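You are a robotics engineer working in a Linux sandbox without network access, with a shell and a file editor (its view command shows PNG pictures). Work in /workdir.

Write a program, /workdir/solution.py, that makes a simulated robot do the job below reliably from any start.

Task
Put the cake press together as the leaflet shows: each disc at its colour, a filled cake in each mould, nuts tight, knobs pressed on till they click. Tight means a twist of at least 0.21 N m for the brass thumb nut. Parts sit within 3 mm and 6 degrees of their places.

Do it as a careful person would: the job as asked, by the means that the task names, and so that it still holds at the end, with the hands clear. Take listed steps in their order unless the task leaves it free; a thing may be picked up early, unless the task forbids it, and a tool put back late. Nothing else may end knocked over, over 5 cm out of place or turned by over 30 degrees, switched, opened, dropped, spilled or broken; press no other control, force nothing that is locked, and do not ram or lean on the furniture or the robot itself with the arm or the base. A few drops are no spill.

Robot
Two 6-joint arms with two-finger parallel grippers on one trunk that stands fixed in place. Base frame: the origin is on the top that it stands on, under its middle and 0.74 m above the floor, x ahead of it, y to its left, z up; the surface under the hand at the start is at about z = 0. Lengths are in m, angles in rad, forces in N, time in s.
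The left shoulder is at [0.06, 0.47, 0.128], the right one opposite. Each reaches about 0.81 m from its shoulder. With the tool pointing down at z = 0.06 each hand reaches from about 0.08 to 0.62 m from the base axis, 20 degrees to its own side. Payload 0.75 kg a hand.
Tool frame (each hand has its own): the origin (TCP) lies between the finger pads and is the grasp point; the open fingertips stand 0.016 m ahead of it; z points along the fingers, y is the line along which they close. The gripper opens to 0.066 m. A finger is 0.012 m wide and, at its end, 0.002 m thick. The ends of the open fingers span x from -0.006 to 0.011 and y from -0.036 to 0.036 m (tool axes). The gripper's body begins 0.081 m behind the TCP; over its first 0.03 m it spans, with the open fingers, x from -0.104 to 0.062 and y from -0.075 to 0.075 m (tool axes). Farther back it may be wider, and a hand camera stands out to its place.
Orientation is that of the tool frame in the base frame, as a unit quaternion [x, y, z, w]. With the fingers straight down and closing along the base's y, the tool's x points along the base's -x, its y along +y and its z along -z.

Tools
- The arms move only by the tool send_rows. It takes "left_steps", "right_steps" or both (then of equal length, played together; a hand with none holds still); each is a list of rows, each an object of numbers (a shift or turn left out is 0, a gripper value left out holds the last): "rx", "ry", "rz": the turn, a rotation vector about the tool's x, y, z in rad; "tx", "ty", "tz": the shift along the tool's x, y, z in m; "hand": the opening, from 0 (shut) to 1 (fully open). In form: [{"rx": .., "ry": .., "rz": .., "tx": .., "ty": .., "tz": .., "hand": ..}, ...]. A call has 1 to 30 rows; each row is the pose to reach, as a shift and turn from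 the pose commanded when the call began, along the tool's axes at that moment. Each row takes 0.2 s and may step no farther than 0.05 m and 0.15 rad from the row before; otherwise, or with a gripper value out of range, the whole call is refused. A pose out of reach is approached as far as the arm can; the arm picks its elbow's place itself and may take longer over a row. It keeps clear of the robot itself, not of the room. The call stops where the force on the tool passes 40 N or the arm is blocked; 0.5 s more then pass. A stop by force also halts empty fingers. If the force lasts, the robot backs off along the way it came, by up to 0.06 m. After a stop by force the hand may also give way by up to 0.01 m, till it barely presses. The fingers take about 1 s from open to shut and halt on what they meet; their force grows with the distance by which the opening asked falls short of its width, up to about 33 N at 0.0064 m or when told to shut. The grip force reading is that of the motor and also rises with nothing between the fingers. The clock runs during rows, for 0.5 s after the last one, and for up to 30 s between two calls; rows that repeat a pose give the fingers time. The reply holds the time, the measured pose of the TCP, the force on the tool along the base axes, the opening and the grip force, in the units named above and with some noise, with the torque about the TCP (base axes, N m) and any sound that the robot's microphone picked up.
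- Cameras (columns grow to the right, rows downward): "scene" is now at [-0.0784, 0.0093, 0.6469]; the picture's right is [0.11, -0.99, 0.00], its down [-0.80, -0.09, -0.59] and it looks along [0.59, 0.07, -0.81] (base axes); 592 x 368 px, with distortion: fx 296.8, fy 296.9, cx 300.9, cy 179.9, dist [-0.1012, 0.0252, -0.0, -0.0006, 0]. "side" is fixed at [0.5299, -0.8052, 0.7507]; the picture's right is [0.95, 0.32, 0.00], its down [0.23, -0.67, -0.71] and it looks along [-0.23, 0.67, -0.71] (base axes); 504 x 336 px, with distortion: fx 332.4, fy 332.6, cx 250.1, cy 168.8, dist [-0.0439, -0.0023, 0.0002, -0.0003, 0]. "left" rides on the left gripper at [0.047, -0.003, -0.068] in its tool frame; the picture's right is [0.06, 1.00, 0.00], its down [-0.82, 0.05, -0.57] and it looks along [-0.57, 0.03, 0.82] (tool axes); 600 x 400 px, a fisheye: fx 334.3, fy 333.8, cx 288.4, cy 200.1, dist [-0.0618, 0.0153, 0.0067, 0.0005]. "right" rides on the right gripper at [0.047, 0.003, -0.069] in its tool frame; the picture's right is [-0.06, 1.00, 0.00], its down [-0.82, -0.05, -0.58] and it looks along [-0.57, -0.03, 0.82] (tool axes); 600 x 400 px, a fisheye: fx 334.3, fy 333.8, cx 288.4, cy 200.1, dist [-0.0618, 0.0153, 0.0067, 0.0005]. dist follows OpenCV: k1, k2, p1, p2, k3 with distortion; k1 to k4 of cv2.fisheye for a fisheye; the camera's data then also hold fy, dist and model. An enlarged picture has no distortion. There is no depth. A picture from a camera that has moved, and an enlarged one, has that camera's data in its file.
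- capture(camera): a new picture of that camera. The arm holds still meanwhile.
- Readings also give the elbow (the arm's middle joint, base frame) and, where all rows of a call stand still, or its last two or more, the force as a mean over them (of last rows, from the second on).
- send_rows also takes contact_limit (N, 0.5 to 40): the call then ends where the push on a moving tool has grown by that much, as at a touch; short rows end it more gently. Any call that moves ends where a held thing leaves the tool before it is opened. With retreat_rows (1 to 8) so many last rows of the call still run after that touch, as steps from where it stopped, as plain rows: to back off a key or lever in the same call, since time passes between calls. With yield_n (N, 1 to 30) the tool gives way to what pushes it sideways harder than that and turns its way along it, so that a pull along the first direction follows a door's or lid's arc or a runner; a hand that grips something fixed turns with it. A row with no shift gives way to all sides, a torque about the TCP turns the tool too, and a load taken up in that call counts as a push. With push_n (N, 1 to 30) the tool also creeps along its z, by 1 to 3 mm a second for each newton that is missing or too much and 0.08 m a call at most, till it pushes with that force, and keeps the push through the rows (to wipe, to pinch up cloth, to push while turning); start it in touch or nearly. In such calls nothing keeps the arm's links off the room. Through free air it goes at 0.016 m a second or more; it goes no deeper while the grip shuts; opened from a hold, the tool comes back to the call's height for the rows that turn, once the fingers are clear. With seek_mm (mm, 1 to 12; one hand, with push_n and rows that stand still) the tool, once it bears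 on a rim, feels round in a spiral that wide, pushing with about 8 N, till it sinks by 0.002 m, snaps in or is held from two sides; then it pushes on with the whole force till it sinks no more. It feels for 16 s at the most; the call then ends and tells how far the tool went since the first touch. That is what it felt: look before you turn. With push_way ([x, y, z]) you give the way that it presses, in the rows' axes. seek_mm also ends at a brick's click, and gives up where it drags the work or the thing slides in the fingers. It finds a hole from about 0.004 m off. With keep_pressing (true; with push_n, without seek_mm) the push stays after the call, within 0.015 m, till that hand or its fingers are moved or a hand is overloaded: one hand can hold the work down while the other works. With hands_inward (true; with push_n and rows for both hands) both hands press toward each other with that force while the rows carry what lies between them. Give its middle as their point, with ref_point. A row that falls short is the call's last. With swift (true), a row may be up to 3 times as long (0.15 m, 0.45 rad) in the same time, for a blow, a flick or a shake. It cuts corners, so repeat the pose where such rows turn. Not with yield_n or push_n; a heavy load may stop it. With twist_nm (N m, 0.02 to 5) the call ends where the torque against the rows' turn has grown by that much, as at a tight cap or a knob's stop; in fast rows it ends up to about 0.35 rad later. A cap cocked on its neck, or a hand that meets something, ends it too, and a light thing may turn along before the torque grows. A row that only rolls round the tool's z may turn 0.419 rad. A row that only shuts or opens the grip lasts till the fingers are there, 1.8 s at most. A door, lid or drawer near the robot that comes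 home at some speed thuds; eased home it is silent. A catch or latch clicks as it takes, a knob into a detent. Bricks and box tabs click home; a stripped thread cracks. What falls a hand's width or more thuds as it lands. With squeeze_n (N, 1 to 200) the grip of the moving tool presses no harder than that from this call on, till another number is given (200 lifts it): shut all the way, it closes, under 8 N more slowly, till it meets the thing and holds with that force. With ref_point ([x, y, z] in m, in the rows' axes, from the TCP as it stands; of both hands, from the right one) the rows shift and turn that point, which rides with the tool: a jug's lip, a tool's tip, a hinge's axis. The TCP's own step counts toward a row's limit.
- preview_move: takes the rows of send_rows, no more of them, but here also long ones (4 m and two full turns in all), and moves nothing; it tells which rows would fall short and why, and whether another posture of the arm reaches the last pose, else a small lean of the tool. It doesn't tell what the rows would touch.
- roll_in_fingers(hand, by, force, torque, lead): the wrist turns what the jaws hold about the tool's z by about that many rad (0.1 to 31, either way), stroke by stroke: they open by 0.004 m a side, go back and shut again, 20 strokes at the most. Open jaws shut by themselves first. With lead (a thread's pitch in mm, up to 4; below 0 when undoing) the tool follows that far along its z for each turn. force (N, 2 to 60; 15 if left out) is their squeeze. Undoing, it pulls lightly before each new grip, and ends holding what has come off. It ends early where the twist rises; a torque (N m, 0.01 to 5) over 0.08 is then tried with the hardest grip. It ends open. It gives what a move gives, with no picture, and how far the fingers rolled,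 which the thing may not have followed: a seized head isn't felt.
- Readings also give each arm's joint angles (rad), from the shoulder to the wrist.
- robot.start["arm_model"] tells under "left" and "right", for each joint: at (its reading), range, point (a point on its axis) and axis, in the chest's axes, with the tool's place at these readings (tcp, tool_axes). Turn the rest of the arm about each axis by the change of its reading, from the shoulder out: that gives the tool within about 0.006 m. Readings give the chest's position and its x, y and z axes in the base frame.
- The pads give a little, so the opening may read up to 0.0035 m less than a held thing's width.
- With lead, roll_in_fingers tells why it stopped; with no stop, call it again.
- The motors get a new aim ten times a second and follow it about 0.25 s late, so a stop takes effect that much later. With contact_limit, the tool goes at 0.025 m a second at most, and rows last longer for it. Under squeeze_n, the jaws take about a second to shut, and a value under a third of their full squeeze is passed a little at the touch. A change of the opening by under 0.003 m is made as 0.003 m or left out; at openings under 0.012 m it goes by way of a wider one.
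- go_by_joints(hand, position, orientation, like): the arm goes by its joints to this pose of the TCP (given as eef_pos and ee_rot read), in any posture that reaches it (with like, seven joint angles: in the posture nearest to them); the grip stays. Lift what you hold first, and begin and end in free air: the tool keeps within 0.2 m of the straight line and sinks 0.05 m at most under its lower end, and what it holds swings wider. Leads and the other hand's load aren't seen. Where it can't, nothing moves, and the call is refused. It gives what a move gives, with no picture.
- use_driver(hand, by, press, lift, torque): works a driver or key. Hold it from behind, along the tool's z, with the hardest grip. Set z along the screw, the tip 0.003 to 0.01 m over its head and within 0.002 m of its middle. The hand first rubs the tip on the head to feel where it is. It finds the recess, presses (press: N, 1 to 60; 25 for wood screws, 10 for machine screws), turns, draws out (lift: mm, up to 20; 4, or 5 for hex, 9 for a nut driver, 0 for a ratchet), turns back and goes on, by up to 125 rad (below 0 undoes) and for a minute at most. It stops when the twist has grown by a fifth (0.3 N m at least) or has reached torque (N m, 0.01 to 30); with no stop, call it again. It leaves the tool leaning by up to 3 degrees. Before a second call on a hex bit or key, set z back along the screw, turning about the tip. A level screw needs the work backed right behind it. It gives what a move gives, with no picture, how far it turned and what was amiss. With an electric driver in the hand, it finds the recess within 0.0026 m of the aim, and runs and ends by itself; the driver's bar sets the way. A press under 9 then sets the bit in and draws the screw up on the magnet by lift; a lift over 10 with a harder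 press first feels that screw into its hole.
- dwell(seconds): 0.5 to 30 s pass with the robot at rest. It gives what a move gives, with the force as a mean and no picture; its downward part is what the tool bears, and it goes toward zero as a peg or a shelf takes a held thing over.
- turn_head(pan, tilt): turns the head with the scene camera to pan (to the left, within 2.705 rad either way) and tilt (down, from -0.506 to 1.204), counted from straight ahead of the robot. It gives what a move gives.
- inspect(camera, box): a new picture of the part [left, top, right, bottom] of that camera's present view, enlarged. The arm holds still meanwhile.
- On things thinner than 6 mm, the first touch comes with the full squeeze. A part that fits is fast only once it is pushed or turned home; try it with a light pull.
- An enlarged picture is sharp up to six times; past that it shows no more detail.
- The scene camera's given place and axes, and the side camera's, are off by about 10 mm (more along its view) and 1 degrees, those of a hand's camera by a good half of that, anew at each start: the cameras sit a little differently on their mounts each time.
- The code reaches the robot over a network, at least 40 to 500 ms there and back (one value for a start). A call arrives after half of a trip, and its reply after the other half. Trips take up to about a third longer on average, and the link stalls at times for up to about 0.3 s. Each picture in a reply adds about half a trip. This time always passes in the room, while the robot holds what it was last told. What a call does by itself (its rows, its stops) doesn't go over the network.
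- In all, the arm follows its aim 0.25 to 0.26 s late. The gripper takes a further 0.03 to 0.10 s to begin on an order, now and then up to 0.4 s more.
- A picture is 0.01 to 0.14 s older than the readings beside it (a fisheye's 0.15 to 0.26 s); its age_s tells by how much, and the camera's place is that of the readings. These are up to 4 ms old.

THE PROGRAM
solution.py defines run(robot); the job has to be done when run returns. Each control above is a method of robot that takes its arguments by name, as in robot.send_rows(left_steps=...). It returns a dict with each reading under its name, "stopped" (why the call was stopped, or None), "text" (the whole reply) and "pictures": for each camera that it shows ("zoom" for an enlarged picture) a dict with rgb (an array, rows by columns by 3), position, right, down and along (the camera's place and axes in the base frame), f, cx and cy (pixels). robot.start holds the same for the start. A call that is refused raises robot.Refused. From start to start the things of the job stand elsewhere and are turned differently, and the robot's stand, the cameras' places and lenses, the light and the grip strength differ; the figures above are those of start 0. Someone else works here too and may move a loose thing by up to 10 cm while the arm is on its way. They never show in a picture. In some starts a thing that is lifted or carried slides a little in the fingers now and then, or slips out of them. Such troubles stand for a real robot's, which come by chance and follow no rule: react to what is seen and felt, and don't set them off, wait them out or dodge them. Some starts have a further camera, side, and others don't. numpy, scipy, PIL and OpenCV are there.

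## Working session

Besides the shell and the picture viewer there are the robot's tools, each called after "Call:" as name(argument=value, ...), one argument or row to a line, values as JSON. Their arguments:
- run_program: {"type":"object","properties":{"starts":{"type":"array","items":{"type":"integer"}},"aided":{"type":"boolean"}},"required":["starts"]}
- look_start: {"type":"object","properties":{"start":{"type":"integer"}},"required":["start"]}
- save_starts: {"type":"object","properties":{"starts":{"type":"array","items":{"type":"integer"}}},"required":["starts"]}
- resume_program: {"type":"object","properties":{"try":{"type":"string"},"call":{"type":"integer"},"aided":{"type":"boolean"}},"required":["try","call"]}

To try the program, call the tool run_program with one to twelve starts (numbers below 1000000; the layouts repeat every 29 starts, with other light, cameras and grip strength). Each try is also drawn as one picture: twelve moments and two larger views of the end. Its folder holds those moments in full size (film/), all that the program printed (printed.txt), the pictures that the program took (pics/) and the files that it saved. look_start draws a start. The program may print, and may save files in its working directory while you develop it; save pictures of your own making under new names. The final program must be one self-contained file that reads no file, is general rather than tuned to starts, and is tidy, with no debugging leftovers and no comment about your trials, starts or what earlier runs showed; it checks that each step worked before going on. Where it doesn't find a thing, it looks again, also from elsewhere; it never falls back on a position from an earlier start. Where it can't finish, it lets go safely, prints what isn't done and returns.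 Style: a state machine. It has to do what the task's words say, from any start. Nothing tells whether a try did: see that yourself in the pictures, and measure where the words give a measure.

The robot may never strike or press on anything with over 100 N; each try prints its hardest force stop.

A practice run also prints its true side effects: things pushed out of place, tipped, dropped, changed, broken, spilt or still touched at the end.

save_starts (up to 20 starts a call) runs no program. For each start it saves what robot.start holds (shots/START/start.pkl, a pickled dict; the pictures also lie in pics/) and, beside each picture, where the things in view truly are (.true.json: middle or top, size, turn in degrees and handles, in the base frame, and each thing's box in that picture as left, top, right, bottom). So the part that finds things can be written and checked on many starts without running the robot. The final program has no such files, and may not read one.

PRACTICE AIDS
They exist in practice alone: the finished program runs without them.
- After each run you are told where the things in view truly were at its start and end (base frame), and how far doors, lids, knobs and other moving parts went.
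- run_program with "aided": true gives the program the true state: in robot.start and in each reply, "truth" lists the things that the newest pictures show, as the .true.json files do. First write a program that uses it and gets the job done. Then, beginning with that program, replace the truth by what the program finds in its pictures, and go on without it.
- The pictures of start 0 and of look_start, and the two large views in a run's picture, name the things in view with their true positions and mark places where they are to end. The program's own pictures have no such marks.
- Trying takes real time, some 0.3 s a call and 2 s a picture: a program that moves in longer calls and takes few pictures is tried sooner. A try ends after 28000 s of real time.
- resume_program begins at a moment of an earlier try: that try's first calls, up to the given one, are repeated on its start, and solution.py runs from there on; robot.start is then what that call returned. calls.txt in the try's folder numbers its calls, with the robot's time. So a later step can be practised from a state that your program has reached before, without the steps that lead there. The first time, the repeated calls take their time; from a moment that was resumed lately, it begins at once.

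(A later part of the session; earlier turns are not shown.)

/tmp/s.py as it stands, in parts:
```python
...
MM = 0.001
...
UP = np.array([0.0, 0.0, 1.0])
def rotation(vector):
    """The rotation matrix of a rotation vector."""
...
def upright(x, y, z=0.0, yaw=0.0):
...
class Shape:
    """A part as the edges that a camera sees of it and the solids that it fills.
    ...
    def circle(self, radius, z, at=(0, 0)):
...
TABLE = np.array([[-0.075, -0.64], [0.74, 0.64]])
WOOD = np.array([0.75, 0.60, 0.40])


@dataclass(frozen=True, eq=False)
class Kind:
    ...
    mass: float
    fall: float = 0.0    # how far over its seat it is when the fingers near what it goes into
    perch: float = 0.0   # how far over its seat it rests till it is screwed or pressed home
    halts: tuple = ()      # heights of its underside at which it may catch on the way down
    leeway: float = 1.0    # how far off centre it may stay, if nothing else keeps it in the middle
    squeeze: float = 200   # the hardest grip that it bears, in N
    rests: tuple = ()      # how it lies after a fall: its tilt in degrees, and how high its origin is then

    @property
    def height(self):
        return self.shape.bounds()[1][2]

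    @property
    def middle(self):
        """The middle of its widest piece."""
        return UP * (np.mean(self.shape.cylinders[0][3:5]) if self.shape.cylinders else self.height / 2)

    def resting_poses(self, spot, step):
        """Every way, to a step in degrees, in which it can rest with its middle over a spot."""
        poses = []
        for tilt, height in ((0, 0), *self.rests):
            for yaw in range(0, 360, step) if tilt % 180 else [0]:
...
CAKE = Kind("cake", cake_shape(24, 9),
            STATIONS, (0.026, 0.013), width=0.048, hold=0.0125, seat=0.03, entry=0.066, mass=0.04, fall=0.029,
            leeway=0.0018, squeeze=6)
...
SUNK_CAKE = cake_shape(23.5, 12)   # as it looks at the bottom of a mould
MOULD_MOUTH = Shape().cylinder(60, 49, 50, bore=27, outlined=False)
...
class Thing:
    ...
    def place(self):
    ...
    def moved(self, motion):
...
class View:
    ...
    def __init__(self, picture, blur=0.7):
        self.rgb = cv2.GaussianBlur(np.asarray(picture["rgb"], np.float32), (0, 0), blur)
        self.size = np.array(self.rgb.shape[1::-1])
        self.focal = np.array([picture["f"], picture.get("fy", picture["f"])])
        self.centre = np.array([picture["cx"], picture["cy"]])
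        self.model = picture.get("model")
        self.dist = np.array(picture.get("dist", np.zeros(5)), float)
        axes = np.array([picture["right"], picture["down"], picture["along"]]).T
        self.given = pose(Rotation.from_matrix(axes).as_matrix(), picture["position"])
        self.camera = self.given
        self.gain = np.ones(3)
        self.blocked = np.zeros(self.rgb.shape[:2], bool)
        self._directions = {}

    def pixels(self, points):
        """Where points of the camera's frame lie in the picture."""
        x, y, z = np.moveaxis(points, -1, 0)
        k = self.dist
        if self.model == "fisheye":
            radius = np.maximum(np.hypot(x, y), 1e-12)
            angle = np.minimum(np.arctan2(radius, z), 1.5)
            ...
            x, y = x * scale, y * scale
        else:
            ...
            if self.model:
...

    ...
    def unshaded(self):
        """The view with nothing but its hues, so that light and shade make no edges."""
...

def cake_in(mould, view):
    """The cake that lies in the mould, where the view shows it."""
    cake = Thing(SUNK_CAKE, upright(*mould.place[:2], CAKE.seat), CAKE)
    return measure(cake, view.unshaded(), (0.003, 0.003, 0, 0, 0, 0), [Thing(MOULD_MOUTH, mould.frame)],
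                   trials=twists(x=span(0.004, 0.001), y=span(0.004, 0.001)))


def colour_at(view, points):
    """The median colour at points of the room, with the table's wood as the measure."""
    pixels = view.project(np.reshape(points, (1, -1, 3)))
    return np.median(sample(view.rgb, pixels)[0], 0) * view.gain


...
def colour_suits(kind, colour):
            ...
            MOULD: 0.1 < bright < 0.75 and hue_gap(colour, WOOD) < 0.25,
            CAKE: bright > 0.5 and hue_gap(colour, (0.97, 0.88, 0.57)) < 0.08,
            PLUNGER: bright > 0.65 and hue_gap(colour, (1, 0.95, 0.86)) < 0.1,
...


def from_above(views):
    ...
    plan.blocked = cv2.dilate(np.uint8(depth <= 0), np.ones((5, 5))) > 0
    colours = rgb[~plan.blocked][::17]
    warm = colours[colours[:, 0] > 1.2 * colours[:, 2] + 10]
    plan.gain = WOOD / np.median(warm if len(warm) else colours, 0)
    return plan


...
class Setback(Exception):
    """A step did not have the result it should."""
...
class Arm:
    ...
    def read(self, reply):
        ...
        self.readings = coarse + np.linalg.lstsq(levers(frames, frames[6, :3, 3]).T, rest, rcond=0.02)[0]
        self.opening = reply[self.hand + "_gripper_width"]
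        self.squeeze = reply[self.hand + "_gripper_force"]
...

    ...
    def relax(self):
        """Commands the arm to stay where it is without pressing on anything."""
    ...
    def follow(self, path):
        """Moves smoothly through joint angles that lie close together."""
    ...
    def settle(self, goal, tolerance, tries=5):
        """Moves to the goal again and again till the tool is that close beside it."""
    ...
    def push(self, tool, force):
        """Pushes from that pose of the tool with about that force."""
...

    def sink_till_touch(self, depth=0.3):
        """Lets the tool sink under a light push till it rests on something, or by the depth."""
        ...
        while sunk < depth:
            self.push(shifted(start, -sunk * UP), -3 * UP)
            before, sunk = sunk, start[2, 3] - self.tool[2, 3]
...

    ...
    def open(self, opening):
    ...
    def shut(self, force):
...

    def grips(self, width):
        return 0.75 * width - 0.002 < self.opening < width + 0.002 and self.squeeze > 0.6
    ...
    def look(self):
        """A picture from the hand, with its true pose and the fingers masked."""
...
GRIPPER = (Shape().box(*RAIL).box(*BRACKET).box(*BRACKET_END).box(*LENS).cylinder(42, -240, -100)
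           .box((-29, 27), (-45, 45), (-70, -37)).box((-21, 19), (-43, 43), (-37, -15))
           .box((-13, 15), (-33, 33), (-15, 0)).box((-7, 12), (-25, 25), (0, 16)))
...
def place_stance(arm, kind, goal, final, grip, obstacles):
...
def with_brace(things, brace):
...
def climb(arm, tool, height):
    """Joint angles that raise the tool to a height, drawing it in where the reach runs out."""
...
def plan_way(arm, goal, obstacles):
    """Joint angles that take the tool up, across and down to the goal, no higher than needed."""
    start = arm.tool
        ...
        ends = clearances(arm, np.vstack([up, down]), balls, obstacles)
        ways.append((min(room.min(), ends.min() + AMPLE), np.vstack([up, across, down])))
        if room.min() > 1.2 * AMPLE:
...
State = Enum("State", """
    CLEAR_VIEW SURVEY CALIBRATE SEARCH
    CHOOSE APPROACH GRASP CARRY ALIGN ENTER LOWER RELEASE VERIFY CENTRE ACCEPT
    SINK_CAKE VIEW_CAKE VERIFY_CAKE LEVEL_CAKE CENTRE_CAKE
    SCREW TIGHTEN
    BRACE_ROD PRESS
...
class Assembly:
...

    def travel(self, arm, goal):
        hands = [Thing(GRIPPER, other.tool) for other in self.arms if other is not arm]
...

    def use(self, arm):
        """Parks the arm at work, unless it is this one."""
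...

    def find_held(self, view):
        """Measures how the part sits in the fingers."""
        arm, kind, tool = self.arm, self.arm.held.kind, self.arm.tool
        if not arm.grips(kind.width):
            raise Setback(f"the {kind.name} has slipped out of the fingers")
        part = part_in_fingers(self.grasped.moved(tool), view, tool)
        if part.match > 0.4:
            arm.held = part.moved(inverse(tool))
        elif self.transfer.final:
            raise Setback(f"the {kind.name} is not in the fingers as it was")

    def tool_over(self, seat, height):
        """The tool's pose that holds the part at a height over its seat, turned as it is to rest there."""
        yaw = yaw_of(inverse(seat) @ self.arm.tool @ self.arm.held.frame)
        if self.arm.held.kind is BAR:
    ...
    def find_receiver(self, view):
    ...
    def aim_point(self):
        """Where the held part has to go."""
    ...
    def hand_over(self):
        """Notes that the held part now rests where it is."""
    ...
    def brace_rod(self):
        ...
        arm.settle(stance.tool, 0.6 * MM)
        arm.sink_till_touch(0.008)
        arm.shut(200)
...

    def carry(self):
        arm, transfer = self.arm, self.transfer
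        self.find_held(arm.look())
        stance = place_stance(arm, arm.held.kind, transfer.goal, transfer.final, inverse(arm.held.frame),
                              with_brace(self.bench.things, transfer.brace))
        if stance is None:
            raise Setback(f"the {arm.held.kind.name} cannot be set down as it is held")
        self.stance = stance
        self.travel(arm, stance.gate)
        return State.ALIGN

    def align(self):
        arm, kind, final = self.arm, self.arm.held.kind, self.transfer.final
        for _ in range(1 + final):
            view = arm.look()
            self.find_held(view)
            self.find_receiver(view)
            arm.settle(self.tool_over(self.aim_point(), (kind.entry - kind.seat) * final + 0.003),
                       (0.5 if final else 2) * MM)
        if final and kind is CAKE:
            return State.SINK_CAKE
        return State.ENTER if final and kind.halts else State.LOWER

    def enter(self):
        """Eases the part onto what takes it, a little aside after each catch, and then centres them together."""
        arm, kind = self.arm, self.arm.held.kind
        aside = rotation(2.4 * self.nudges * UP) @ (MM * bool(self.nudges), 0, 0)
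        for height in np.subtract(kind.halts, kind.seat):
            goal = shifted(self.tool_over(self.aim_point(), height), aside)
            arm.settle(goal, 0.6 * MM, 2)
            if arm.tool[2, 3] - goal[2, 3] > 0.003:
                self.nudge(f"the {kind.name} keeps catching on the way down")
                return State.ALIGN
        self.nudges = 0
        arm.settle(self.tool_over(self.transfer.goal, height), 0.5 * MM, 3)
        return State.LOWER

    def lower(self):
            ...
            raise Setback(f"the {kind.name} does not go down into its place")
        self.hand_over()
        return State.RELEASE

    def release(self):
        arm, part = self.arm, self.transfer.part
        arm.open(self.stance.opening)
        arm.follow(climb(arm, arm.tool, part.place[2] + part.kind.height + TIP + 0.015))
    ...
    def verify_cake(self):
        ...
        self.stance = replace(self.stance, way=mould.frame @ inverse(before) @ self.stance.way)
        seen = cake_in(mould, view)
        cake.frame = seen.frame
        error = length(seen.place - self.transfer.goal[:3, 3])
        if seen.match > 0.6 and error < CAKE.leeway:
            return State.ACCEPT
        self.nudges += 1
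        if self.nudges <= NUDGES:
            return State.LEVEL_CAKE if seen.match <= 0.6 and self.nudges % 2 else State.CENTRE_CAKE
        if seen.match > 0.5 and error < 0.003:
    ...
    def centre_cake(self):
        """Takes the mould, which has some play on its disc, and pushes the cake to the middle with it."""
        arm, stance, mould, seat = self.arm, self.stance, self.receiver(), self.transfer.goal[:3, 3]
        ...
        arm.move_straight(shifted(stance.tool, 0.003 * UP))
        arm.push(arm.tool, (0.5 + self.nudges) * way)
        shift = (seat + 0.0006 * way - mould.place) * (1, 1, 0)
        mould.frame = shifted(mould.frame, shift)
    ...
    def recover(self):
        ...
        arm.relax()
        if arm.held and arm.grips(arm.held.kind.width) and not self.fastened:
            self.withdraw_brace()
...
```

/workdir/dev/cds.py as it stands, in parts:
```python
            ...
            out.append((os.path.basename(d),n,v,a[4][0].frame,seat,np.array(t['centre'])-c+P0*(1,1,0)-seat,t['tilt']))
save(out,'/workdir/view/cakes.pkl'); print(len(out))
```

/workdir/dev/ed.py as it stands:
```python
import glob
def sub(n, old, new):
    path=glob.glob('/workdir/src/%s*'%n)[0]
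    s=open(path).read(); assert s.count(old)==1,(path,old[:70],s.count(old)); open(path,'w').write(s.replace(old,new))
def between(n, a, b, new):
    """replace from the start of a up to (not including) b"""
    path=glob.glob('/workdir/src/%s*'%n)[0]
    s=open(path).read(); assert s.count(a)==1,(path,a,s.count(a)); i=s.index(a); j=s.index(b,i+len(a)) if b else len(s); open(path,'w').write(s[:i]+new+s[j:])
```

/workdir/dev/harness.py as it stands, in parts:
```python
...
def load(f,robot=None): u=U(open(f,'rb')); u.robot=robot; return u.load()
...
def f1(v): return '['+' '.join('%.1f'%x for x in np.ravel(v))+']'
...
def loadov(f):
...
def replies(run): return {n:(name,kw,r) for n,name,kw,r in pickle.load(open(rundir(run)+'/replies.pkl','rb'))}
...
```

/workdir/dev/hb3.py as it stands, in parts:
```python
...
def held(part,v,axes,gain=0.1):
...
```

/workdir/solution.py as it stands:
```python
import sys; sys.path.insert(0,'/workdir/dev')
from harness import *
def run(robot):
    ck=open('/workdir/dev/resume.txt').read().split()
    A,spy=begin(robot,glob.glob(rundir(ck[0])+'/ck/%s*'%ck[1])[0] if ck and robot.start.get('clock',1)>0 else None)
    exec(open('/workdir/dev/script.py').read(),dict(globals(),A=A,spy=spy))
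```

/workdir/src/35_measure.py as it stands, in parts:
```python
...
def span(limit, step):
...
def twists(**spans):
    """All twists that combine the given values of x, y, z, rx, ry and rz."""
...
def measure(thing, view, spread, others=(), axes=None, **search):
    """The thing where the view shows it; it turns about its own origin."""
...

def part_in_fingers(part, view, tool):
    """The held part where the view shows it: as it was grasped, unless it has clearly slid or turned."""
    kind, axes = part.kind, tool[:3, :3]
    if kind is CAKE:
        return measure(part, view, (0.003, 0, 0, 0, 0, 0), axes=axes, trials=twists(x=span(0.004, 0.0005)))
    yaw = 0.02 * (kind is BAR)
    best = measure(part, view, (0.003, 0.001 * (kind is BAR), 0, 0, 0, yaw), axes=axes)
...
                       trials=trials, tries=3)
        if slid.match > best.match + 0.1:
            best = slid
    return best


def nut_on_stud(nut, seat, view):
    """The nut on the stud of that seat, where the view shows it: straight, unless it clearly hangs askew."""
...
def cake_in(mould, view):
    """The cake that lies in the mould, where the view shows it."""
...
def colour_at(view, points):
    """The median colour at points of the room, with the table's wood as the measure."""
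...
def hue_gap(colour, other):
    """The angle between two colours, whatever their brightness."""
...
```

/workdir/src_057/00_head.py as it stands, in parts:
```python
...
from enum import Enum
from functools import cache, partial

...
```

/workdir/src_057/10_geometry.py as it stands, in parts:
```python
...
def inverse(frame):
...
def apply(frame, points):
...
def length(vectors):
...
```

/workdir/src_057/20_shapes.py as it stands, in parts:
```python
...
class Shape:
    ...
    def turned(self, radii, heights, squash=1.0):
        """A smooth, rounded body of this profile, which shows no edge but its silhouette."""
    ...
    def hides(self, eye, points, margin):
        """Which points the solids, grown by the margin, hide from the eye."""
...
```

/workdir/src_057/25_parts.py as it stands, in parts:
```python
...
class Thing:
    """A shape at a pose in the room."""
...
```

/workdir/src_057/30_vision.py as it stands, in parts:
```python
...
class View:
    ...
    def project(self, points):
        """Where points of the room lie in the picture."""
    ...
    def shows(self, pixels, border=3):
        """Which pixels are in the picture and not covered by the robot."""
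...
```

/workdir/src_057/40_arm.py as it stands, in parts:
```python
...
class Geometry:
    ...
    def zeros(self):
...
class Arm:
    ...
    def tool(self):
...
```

```bash
cd /workdir/dev; cat > e1.py <<'E'
from ed import *
between('35','def part_in_fingers','def nut_on_stud','''def part_in_fingers(part, view, tool):
    """The held part where the view shows it: as it was grasped, unless it has clearly slid or turned."""
    kind, axes = part.kind, tool[:3, :3]
    if kind is CAKE:
        return measure(part, view, (0.003, 0, 0, 0, 0, 0), axes=axes, trials=twists(x=span(0.004, 0.0005)))
    yaw = 0.02 * (kind is BAR)
    best = measure(part, view, (0.003, 0.001 * (kind is BAR), 0, 0, 0, yaw), axes=axes)
    slides = twists(x=span(0.005, 0.0005), z=np.arange(-0.002, max(kind.height - kind.hold, 0.0145), MM))
    slides[:, 0] -= slides[:, 2] * axes[2, 0]
    for trials in (None, slides):
        slid = measure(part, view, (0.005, 0.0005, 0.02, 0.005, 0.1 * (kind is not NUT), yaw), axes=axes,
                       trials=trials, tries=3)
        if slid.match > best.match + 0.1:
            best = slid
    return best


''')
E
cp -r ../src ../src_057; python e1.py; cat > t1.py <<'E'
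from harness import *
for n in (130,133,136,139):
    a=loadov('/workdir/runs/057_start23/ov/%d.pkl'%n); part,view,pivot=a[0][0],a[1],a[2]
    t=time.process_time(); s=part_in_fingers(part,view,pivot)
    print(n,'%.2f'%s.match,f1(pivot[:3,:3].T@(s.place-part.place)*1000),time.process_time()-t)
E
python t1.py; python tr.py 057_start23 1 1 0 0 2>&1 | tail -1; sed -n 228,262p ../runs/057_start23/log.txt | cut -c1-160
```

```text
130 0.73 [0.5 -0.0 -0.0] 0.13743107999999993
133 0.81 [2.9 0.0 34.8] 0.13632219899999987
136 0.78 [5.4 -0.0 33.7] 0.12397290000000005
139 0.80 [5.3 -0.1 34.1] 0.12064784999999989
1 l n1  z284 w66.0 g0.0
CHOOSE #350 t=699 cpu=7.2 plunger 0 right to [140.0 10.0] from [417.9 -234.6 -0.0] lean 0 cost 4.0
    ov128 find_part plunger m=0.82 [0.4 -0.6 -0.2 -0.0 -0.0 -0.0]
    ov129 find_part plunger m=0.75 [-0.2 0.2 -0.3 -0.0 -0.0 0.0]
  APPROACH #350 t=718 cpu=0.3 
  GRASP #357 t=725 cpu=0.0 w=10.7 part-goal [277.5 -245.6 13.6]
    ov130 part_in_fingers plunger m=0.73 [0.5 -0.0 -0.0 -0.0 -0.0 0.0]
    ov131 part_in_fingers plunger m=0.76 [-0.1 -0.2 0.8 0.1 -45.2 -0.0]
    ov132 part_in_fingers plunger m=0.77 [-0.1 -0.2 0.8 -0.6 -40.6 0.0]
  CARRY #360 t=733 cpu=0.4 w=10.7 part-goal [4.3 1.3 33.4]
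    ov133 part_in_fingers plunger m=0.45 [1.8 -0.0 0.0 -0.0 -0.0 0.0]
    ov134 part_in_fingers plunger m=0.45 [2.6 -0.2 0.0 0.5 27.8 -0.0]
    ov135 part_in_fingers plunger m=0.55 [2.7 -0.1 10.3 -0.0 0.3 0.0]
!! Setback in ALIGN: the right hand does not get where it should
  ALIGN #363 t=743 cpu=0.2 w=10.7 part-goal [3.9 4.5 21.5]
  RECOVER #369 t=744 cpu=0.0 w=10.7 part-goal [4.2 4.7 21.5]
    ov136 part_in_fingers plunger m=0.43 [4.3 -0.0 -0.0 -0.0 0.0 0.0]
    ov137 part_in_fingers plunger m=0.43 [4.4 -0.2 1.1 0.4 41.4 -0.0]
    ov138 part_in_fingers plunger m=0.49 [4.7 -0.2 7.1 1.0 42.0 -0.0]
  CARRY #370 t=748 cpu=0.1 w=10.7 part-goal [1.0 2.0 32.4]
    ov139 part_in_fingers plunger m=0.44 [3.8 -0.0 0.0 -0.0 0.0 -0.0]
    ov140 part_in_fingers plunger m=0.45 [4.0 -0.2 0.5 0.7 34.8 -0.0]
    ov141 part_in_fingers plunger m=0.51 [4.9 -0.2 9.8 1.8 38.5 -0.0]
!! Setback in ALIGN: the right hand does not get where it should
  ALIGN #373 t=760 cpu=0.2 w=10.7 part-goal [2.0 5.5 24.5]
  RECOVER #379 t=761 cpu=0.0 w=10.7 part-goal [-275.7 249.3 25.1]
    ov142 part_in_fingers plunger m=0.46 [5.2 -0.0 0.0 -0.0 0.0 0.0]
    ov143 part_in_fingers plunger m=0.48 [6.1 -0.1 -0.5 -0.7 48.5 -0.0]
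    ov144 part_in_fingers plunger m=0.54 [5.5 -0.1 11.4 1.1 19.4 0.0]
  CARRY #380 t=768 cpu=0.4 w=10.7 part-goal [0.1 -0.5 24.9]
    ov145 part_in_fingers plunger m=0.34 [0.2 0.0 -0.0 0.0 0.0 -0.0]
    ov146 part_in_fingers plunger m=0.32 [0.5 0.1 -0.4 -0.5 0.1 -0.0]
    ov147 part_in_fingers plunger m=0.62 [6.9 0.1 14.9 -0.3 19.9 -0.0]
  ALIGN #383 t=778 cpu=0.2 w=10.7 part-goal [2.4 1.5 8.8]
!! Setback in LOWER: the right hand does not get where it should
  LOWER #389 t=786 cpu=0.0 w=10.7 part-goal [3.7 2.3 8.7]
```

```bash
cd /workdir/dev; cat > t2.py <<'E'
from harness import *
D=load('/workdir/view/cakes.pkl')
def gain(view):
    colours = view.rgb[~view.blocked][::17]
    warm = colours[colours[:, 0] > 1.2 * colours[:, 2] + 10]
    return WOOD / np.median(warm if len(warm) else colours, 0)
rows=[]
for run,n,v,mf,seat,off,tilt in D:
    v.gain=gain(v); m=Thing(MOULD.shape,mf,MOULD); s=cake_in(m,v)
    pts=np.array([(x,y,.024) for x in span(.018,.003) for y in span(.018,.003) if np.hypot(x,y)<.0185]); pts=apply(s.frame,pts)
    back=inverse(mf); vis=~MOULD_MOUTH.hides(apply(back,v.camera[:3,3]),apply(back,pts),0)&v.shows(v.project(pts))
    c=colour_at(v,pts[vis]) if vis.any() else np.zeros(3)
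    rows.append((length(off)>.02 and length(off[:2])>.02,tilt,run,n,s.match,vis.mean(),hue_gap(c,(0.97, 0.88, 0.57)),c,length(off)))
for empty in (True,False):
    R=[r for r in rows if r[0]==empty]
    print('empty' if empty else 'cake',len(R))
    R.sort(key=lambda r:r[6])
    for r in (R if empty else R[::12]+R[-8:]): print('  ',r[1],r[2],r[3],'m%.2f vis%.2f gap%.3f'%r[4:7],np.round(r[7],2),'%.0f'%(r[8]*1e3))
E
python t2.py
```

```text
empty 96
   0 057_start20 809 m0.79 vis1.00 gap0.136 [0.14 0.11 0.04] 85
   0 057_start20 581 m0.83 vis1.00 gap0.136 [0.15 0.11 0.05] 85
   0 057_start20 446 m0.82 vis1.00 gap0.139 [0.16 0.12 0.05] 85
   0 057_start20 785 m0.83 vis1.00 gap0.140 [0.15 0.11 0.05] 85
   0 057_start20 766 m0.83 vis1.00 gap0.140 [0.15 0.11 0.05] 85
   0 057_start20 821 m0.73 vis1.00 gap0.141 [0.14 0.11 0.04] 85
   0 057_start20 423 m0.87 vis1.00 gap0.142 [0.15 0.11 0.04] 85
   0 057_start20 929 m0.77 vis1.00 gap0.143 [0.16 0.12 0.05] 85
   0 057_start20 844 m0.77 vis1.00 gap0.143 [0.15 0.11 0.05] 85
   0 057_start20 686 m0.77 vis1.00 gap0.143 [0.15 0.11 0.04] 85
   0 057_start20 624 m0.81 vis1.00 gap0.143 [0.15 0.11 0.04] 85
   0 057_start20 863 m0.81 vis1.00 gap0.143 [0.15 0.11 0.05] 85
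   0 057_start20 354 m0.83 vis1.00 gap0.146 [0.14 0.1  0.04] 85
   0 057_start20 728 m0.83 vis1.00 gap0.147 [0.15 0.11 0.04] 85
   0 057_start20 716 m0.86 vis1.00 gap0.147 [0.15 0.11 0.04] 85
   0 057_start20 890 m0.83 vis1.00 gap0.147 [0.15 0.11 0.04] 85
   0 057_start20 797 m0.83 vis1.00 gap0.148 [0.15 0.11 0.04] 85
   0 057_start20 875 m0.82 vis1.00 gap0.148 [0.15 0.11 0.04] 85
   0 057_start20 635 m0.81 vis1.00 gap0.149 [0.15 0.11 0.05] 85
   0 057_start20 317 m0.83 vis1.00 gap0.149 [0.15 0.11 0.04] 85
   0 057_start20 398 m0.74 vis1.00 gap0.149 [0.15 0.11 0.04] 85
   0 057_start20 650 m0.83 vis1.00 gap0.150 [0.15 0.11 0.04] 85
   0 057_start20 489 m0.84 vis1.00 gap0.150 [0.15 0.11 0.04] 85
   0 057_start20 593 m0.87 vis1.00 gap0.151 [0.15 0.11 0.04] 85
   0 057_start20 557 m0.75 vis1.00 gap0.151 [0.15 0.11 0.04] 85
   0 057_start20 516 m0.83 vis1.00 gap0.151 [0.15 0.11 0.04] 85
   0 057_start20 902 m0.83 vis1.00 gap0.152 [0.15 0.11 0.04] 85
   0 057_start20 742 m0.81 vis1.00 gap0.152 [0.15 0.11 0.04] 85
   0 057_start20 675 m0.83 vis1.00 gap0.153 [0.15 0.11 0.04] 85
   0 057_start20 435 m0.72 vis1.00 gap0.153 [0.15 0.11 0.04] 85
   0 057_start20 465 m0.81 vis1.00 gap0.153 [0.15 0.11 0.04] 85
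   0 057_start20 476 m0.87 vis1.00 gap0.154 [0.14 0.1  0.04] 85
   0 057_start20 504 m0.83 vis1.00 gap0.154 [0.15 0.1  0.04] 85
   0 057_start20 412 m0.83 vis1.00 gap0.155 [0.15 0.11 0.04] 85
   0 057_start20 663 m0.78 vis1.00 gap0.155 [0.15 0.11 0.04] 85
   0 057_start20 546 m0.80 vis1.00 gap0.156 [0.15 0.11 0.04] 85
   0 057_start20 368 m0.81 vis1.00 gap0.156 [0.15 0.11 0.04] 85
   0 057_start20 832 m0.87 vis1.00 gap0.156 [0.14 0.11 0.04] 85
   0 057_start20 331 m0.87 vis1.00 gap0.157 [0.15 0.11 0.04] 85
   0 057_start20 705 m0.83 vis1.00 gap0.157 [0.15 0.11 0.04] 85
   0 057_start20 387 m0.78 vis1.00 gap0.157 [0.15 0.11 0.04] 85
   0 057_start20 302 m0.77 vis1.00 gap0.158 [0.15 0.11 0.04] 85
   0 057_start20 754 m0.78 vis1.00 gap0.160 [0.15 0.11 0.04] 85
   0 057_start20 527 m0.82 vis1.00 gap0.160 [0.15 0.11 0.04] 85
   0 057_start20 917 m0.83 vis1.00 gap0.162 [0.15 0.11 0.04] 85
   0 057_start20 343 m0.84 vis1.00 gap0.162 [0.15 0.1  0.04] 85
   0 057_start20 605 m0.78 vis1.00 gap0.163 [0.15 0.11 0.04] 85
   0 057_start20 569 m0.81 vis1.00 gap0.164 [0.15 0.11 0.04] 85
   0 057_start17 532 m0.85 vis1.00 gap0.185 [0.13 0.07 0.06] 495
   0 057_start17 773 m0.84 vis1.00 gap0.190 [0.12 0.06 0.05] 495
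   0 057_start17 922 m0.79 vis1.00 gap0.191 [0.13 0.07 0.05] 495
   0 057_start17 313 m0.79 vis1.00 gap0.192 [0.14 0.07 0.06] 495
   0 057_start17 392 m0.83 vis1.00 gap0.195 [0.13 0.07 0.06] 495
   0 057_start17 792 m0.77 vis1.00 gap0.199 [0.13 0.07 0.05] 495
   0 057_start17 747 m0.79 vis1.00 gap0.200 [0.13 0.07 0.05] 495
   0 057_start17 360 m0.77 vis1.00 gap0.201 [0.13 0.07 0.05] 495
   0 057_start17 842 m0.83 vis1.00 gap0.201 [0.12 0.06 0.05] 495
   0 057_start17 563 m0.80 vis1.00 gap0.204 [0.13 0.06 0.05] 495
   0 057_start17 347 m0.81 vis1.00 gap0.206 [0.12 0.06 0.05] 495
   0 057_start17 712 m0.83 vis1.00 gap0.207 [0.14 0.07 0.06] 495
   0 057_start17 736 m0.77 vis1.00 gap0.208 [0.13 0.06 0.05] 495
   0 057_start17 669 m0.83 vis1.00 gap0.208 [0.13 0.06 0.05] 495
   0 057_start17 723 m0.79 vis1.00 gap0.212 [0.12 0.06 0.05] 495
   0 057_start17 658 m0.82 vis1.00 gap0.213 [0.13 0.06 0.05] 495
   0 057_start17 680 m0.83 vis1.00 gap0.213 [0.13 0.07 0.05] 495
   0 057_start17 574 m0.85 vis1.00 gap0.213 [0.13 0.06 0.05] 495
   0 057_start17 693 m0.87 vis1.00 gap0.216 [0.13 0.06 0.05] 495
   0 057_start17 855 m0.83 vis1.00 gap0.216 [0.14 0.07 0.05] 495
   0 057_start17 885 m0.85 vis1.00 gap0.216 [0.15 0.07 0.06] 495
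   0 057_start17 911 m0.79 vis1.00 gap0.218 [0.12 0.06 0.04] 495
   0 057_start17 551 m0.85 vis1.00 gap0.220 [0.14 0.07 0.06] 495
   0 057_start17 336 m0.82 vis1.00 gap0.220 [0.13 0.06 0.05] 495
   0 057_start17 803 m0.82 vis1.00 gap0.221 [0.13 0.06 0.05] 495
   0 057_start17 934 m0.80 vis1.00 gap0.223 [0.13 0.06 0.05] 495
   0 057_start17 373 m0.85 vis1.00 gap0.224 [0.13 0.06 0.05] 495
   0 057_start17 600 m0.88 vis1.00 gap0.225 [0.13 0.06 0.05] 495
   0 057_start17 324 m0.88 vis1.00 gap0.226 [0.13 0.06 0.05] 495
   0 057_start17 760 m0.83 vis1.00 gap0.228 [0.13 0.06 0.05] 495
   0 057_start17 898 m0.81 vis1.00 gap0.230 [0.13 0.06 0.05] 495
   0 057_start17 814 m0.81 vis1.00 gap0.231 [0.12 0.06 0.04] 495
   0 057_start17 829 m0.84 vis1.00 gap0.233 [0.14 0.06 0.05] 495
   0 057_start17 646 m0.76 vis1.00 gap0.233 [0.13 0.06 0.05] 495
   0 057_start17 482 m0.85 vis1.00 gap0.236 [0.13 0.06 0.05] 495
   0 057_start17 493 m0.82 vis1.00 gap0.236 [0.12 0.05 0.04] 495
   0 057_start17 452 m0.83 vis1.00 gap0.237 [0.14 0.06 0.05] 495
   0 057_start17 615 m0.83 vis1.00 gap0.238 [0.13 0.06 0.05] 495
   0 057_start17 587 m0.81 vis1.00 gap0.239 [0.11 0.05 0.04] 495
   0 057_start17 416 m0.78 vis1.00 gap0.240 [0.13 0.06 0.05] 495
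   0 057_start17 440 m0.87 vis1.00 gap0.241 [0.12 0.05 0.04] 495
   0 057_start17 874 m0.85 vis1.00 gap0.241 [0.13 0.06 0.05] 495
   0 057_start17 404 m0.77 vis1.00 gap0.241 [0.13 0.06 0.05] 495
   0 057_start17 427 m0.81 vis1.00 gap0.245 [0.14 0.06 0.05] 495
   0 057_start17 471 m0.83 vis1.00 gap0.245 [0.14 0.06 0.05] 495
   0 057_start17 520 m0.85 vis1.00 gap0.246 [0.12 0.05 0.04] 495
   0 057_start17 634 m0.81 vis1.00 gap0.246 [0.13 0.06 0.05] 495
   0 057_start17 508 m0.88 vis1.00 gap0.248 [0.11 0.05 0.04] 495
cake 82
   0 037_start25 325 m0.84 vis1.00 gap0.002 [0.6  0.54 0.35] 13
   0 057_start23 302 m0.76 vis1.00 gap0.006 [0.52 0.47 0.3 ] 13
   0 057_start22 335 m0.74 vis1.00 gap0.009 [0.57 0.51 0.32] 13
   180 037_start23 328 m0.61 vis1.00 gap0.011 [0.61 0.55 0.34] 13
   0 037_start17 283 m0.77 vis1.00 gap0.014 [0.53 0.48 0.3 ] 13
   119 037_start17 330 m0.59 vis1.00 gap0.016 [0.59 0.53 0.33] 23
   0 037_start20 262 m0.81 vis1.00 gap0.018 [0.59 0.51 0.32] 13
   0 037_start20 249 m0.76 vis1.00 gap0.018 [0.58 0.51 0.32] 14
   0 037_start28 338 m0.84 vis1.00 gap0.020 [0.5  0.44 0.27] 13
   0 037_start28 298 m0.74 vis1.00 gap0.020 [0.52 0.46 0.28] 13
   0 057_start20 268 m0.77 vis1.00 gap0.021 [0.57 0.5  0.32] 13
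   0 057_start101 318 m0.77 vis1.00 gap0.021 [0.63 0.55 0.34] 13
   0 037_start20 307 m0.74 vis1.00 gap0.021 [0.62 0.54 0.34] 13
   0 037_start28 270 m0.70 vis1.00 gap0.021 [0.5  0.44 0.27] 13
   0 037_start28 311 m0.79 vis1.00 gap0.028 [0.51 0.45 0.27] 13
```

```bash
cd /workdir/dev; cat ../src/00_head.py; cat > e2.py <<'E'
from ed import *
sub('00','from functools import cache, partial','from functools import cache, cached_property, partial')
sub('30','''        self.gain = np.ones(3)
''','')
sub('30','''    def pixels(self, points):
        """Where points of the camera's frame''','''    @cached_property
    def gain(self):
        """The factors that give the table's wood its known colour."""
        colours = self.rgb[~self.blocked][::17]
        warm = colours[colours[:, 0] > 1.2 * colours[:, 2] + 10]
        return WOOD / np.median(warm if len(warm) else colours, 0)

    def pixels(self, points):
        """Where points of the camera's frame''')
sub('35','''    colours = rgb[~plan.blocked][::17]
    warm = colours[colours[:, 0] > 1.2 * colours[:, 2] + 10]
    plan.gain = WOOD / np.median(warm if len(warm) else colours, 0)
''','')
sub('35','hue_gap(colour, (0.97, 0.88, 0.57)) < 0.08','hue_gap(colour, PASTRY) < 0.08')
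sub('25','''WOOD = np.array([0.75, 0.60, 0.40])
''','''WOOD = np.array([0.75, 0.60, 0.40])
PASTRY = np.array([0.97, 0.88, 0.57])
''')
between('35','def cake_in','def colour_at','''def cake_in(mould, view):
    """The cake that lies in the mould, where the view shows it, or None if the mould is empty."""
    cake = Thing(SUNK_CAKE, upright(*mould.place[:2], CAKE.seat), CAKE)
    colour = colour_at(view, apply(cake.frame, Shape().circle(12, 24).points))
    if colour.max() < 0.25 or hue_gap(colour, PASTRY) > 0.09:
        return None
    return measure(cake, view.unshaded(), (0.003, 0.003, 0, 0, 0, 0), [Thing(MOULD_MOUTH, mould.frame)],
                   trials=twists(x=span(0.004, 0.001), y=span(0.004, 0.001)))


''')
sub('60','''"""Joint angles that take the tool up, across and down to the goal, no higher than needed."""''','''"""Three legs of joint angles that take the tool up, across and down to the goal, no higher than needed."""''')
sub('60','np.vstack([up, across, down])))','(up, across, down)))')
between('70','    def travel(self','    def use(self','''    def travel(self, arm, goal, legs=3):
        """Takes the tool up, across and down to the goal, or so many legs of that way."""
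        hands = [Thing(GRIPPER, other.tool) for other in self.arms if other is not arm]
        arm.relax()
        arm.follow(np.vstack(plan_way(arm, goal, self.bench.things + hands)[:legs]))

''')
between('70','    def find_held(self','    def tool_over','''    def find_held(self, view):
        """Measures how the part sits in the fingers. Tells whether it was made out."""
        arm, kind, tool = self.arm, self.arm.held.kind, self.arm.tool
        if arm.empty:
            raise Setback(f"the {kind.name} has slipped out of the fingers")
        part = part_in_fingers(self.grasped.moved(tool), view, tool)
        if part.match > 0.4 and arm.grips(kind.width):
            arm.held = part.moved(inverse(tool))
            return True
        if self.transfer.final:
            raise Setback(f"the {kind.name} is not in the fingers as it was")
        return False

''')
between('70','    def carry(self','    def enter(self','''    def carry(self):
        """Takes the part over its goal leg by leg, with a look before each at whether it has slid."""
        arm, transfer = self.arm, self.transfer
        for legs in (1, 2, 3):
            seen = self.find_held(arm.look())
            stance = place_stance(arm, arm.held.kind, transfer.goal, transfer.final, inverse(arm.held.frame),
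                                  with_brace(self.bench.things, transfer.brace))
            if stance is None:
                raise Setback(f"the {arm.held.kind.name} cannot be set down as it is held")
            self.stance = stance
            if legs == 3 and not seen:
                return State.SET_DOWN
            self.travel(arm, stance.gate, legs)
        return State.ALIGN

    def align(self):
        arm, kind, final = self.arm, self.arm.held.kind, self.transfer.final
        for _ in range(1 + final):
            view = arm.look()
            if not self.find_held(view):
                return State.SET_DOWN
            self.find_receiver(view)
            arm.settle(self.tool_over(self.aim_point(), (kind.entry - kind.seat) * final + 0.003),
                       (0.5 if final else 2) * MM)
        if final and kind is CAKE:
            return State.SINK_CAKE
        return State.ENTER if final and kind.halts else State.LOWER

    def set_down(self):
        """Feels the way down to the table with a part that is not made out in the fingers."""
        arm = self.arm
        arm.sink_till_touch(arm.tool[2, 3] - self.stance.tool[2, 3])
        self.hand_over()
        return State.RELEASE

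''')
sub('70','ALIGN ENTER LOWER RELEASE','ALIGN ENTER LOWER SET_DOWN RELEASE')
sub('70','''        if arm.tool[2, 3] - goal[2, 3] > 0.003:
            arm.settle(goal, 1.5 * MM, 3)
''','''        if arm.tool[2, 3] - goal[2, 3] > 0.003:
            if not final:
                return State.SET_DOWN
            arm.settle(goal, 1.5 * MM, 3)
''')
sub('70','''        self.hand_over()
        arm.open(arm.opening + 0.002)
        arm.shut(CAKE.squeeze)
        arm.follow(climb(arm, arm.tool, arm.tool[2, 3] + 0.025))
        return State.VIEW_CAKE
''','''        for wider in (0.002, 0.0035, 0.005):
            arm.open(arm.opening + wider)
            arm.shut(CAKE.squeeze)
            if arm.opening < CAKE.width / 2:
                self.hand_over()
                arm.follow(climb(arm, arm.tool, arm.tool[2, 3] + 0.025))
                return State.VIEW_CAKE
        raise Setback("the cake does not leave the fingers")
''')
sub('70','''        seen = cake_in(mould, view)
        cake.frame = seen.frame
        error = length(seen.place - self.transfer.goal[:3, 3])
        if seen.match > 0.6 and error < CAKE.leeway:
''','''        seen = cake_in(mould, view)
        if seen is None:
            self.bench.loose.remove(cake)
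            raise Setback("there is no cake in the mould")
        cake.frame = seen.frame
        error = length(seen.place - self.transfer.goal[:3, 3])
        if seen.match > 0.6 and error < (CAKE.leeway if self.nudges else 0.0008):
''')
sub('70','''and pushes the cake to the middle with it."""''','''and pushes the cake inward with it from all sides."""''')
sub('70','''        arm.push(arm.tool, (0.5 + self.nudges) * way)
''','''        lifted = arm.tool
        for quarters in (2, 1, 3, 0):
            arm.push(lifted, (0.5 + self.nudges) * rotation(quarters * np.pi / 2 * UP) @ way)
''')
sub('70','if arm.held and arm.grips(arm.held.kind.width) and not self.fastened:','if arm.held and not arm.empty and not self.fastened:')
sub('40','''    def grips(self, width):''','''    @property
    def empty(self):
        """Whether shut fingers have met each other."""
        return self.opening < 0.002

    def grips(self, width):''')
E
python e2.py; python build.py /tmp/s.py; cat script.py; cmp ../solution.py wrapper.py; python - <<'E'
from harness import *
# opening readings after shut on nothing, and for cake release
for d in sorted(glob.glob('/workdir/runs/057*')):
    R=replies(d.split('/')[-1]); out=[]
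    for n,(name,kw,r) in R.items():
        for h in('left','right'):
            s=kw.get(h+'_steps')
            if s and s[-1].get('hand')==0 and r[h+'_gripper_width']<.0095: out.append('%.1f'%(r[h+'_gripper_width']*1e3))
    print(d[-10:],out)
E
```

```text
"""Assembles the cake press with two arms."""

import itertools
from collections import Counter
from contextlib import suppress
from copy import copy
from dataclasses import dataclass, replace
from enum import Enum
from functools import cache, partial

import cv2
import numpy as np
from scipy.optimize import least_squares
from scipy.sparse.csgraph import dijkstra
from scipy.spatial.transform import Rotation
2254 lines
go(A,spy)
7_start101 ['0.0', '0.0', '0.0']
57_start15 ['0.0', '0.0']
57_start17 []
57_start20 ['0.0']
57_start22 ['0.0', '0.0', '0.0']
57_start23 ['0.0', '0.0', '0.0']
```

```bash
cd /workdir/dev; cat > e3.py <<'E'
from ed import *
sub('40','def sink_till_touch(self, depth=0.3):','def sink_till_touch(self, depth=0.3, force=6):')
sub('40','-sunk * UP), -3 * UP)','-sunk * UP), -force * UP)')
sub('70','arm.sink_till_touch(0.008)','arm.sink_till_touch(0.008, 3)')
E
python e3.py; python build.py /tmp/s.py
```

```text
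2254 lines
```

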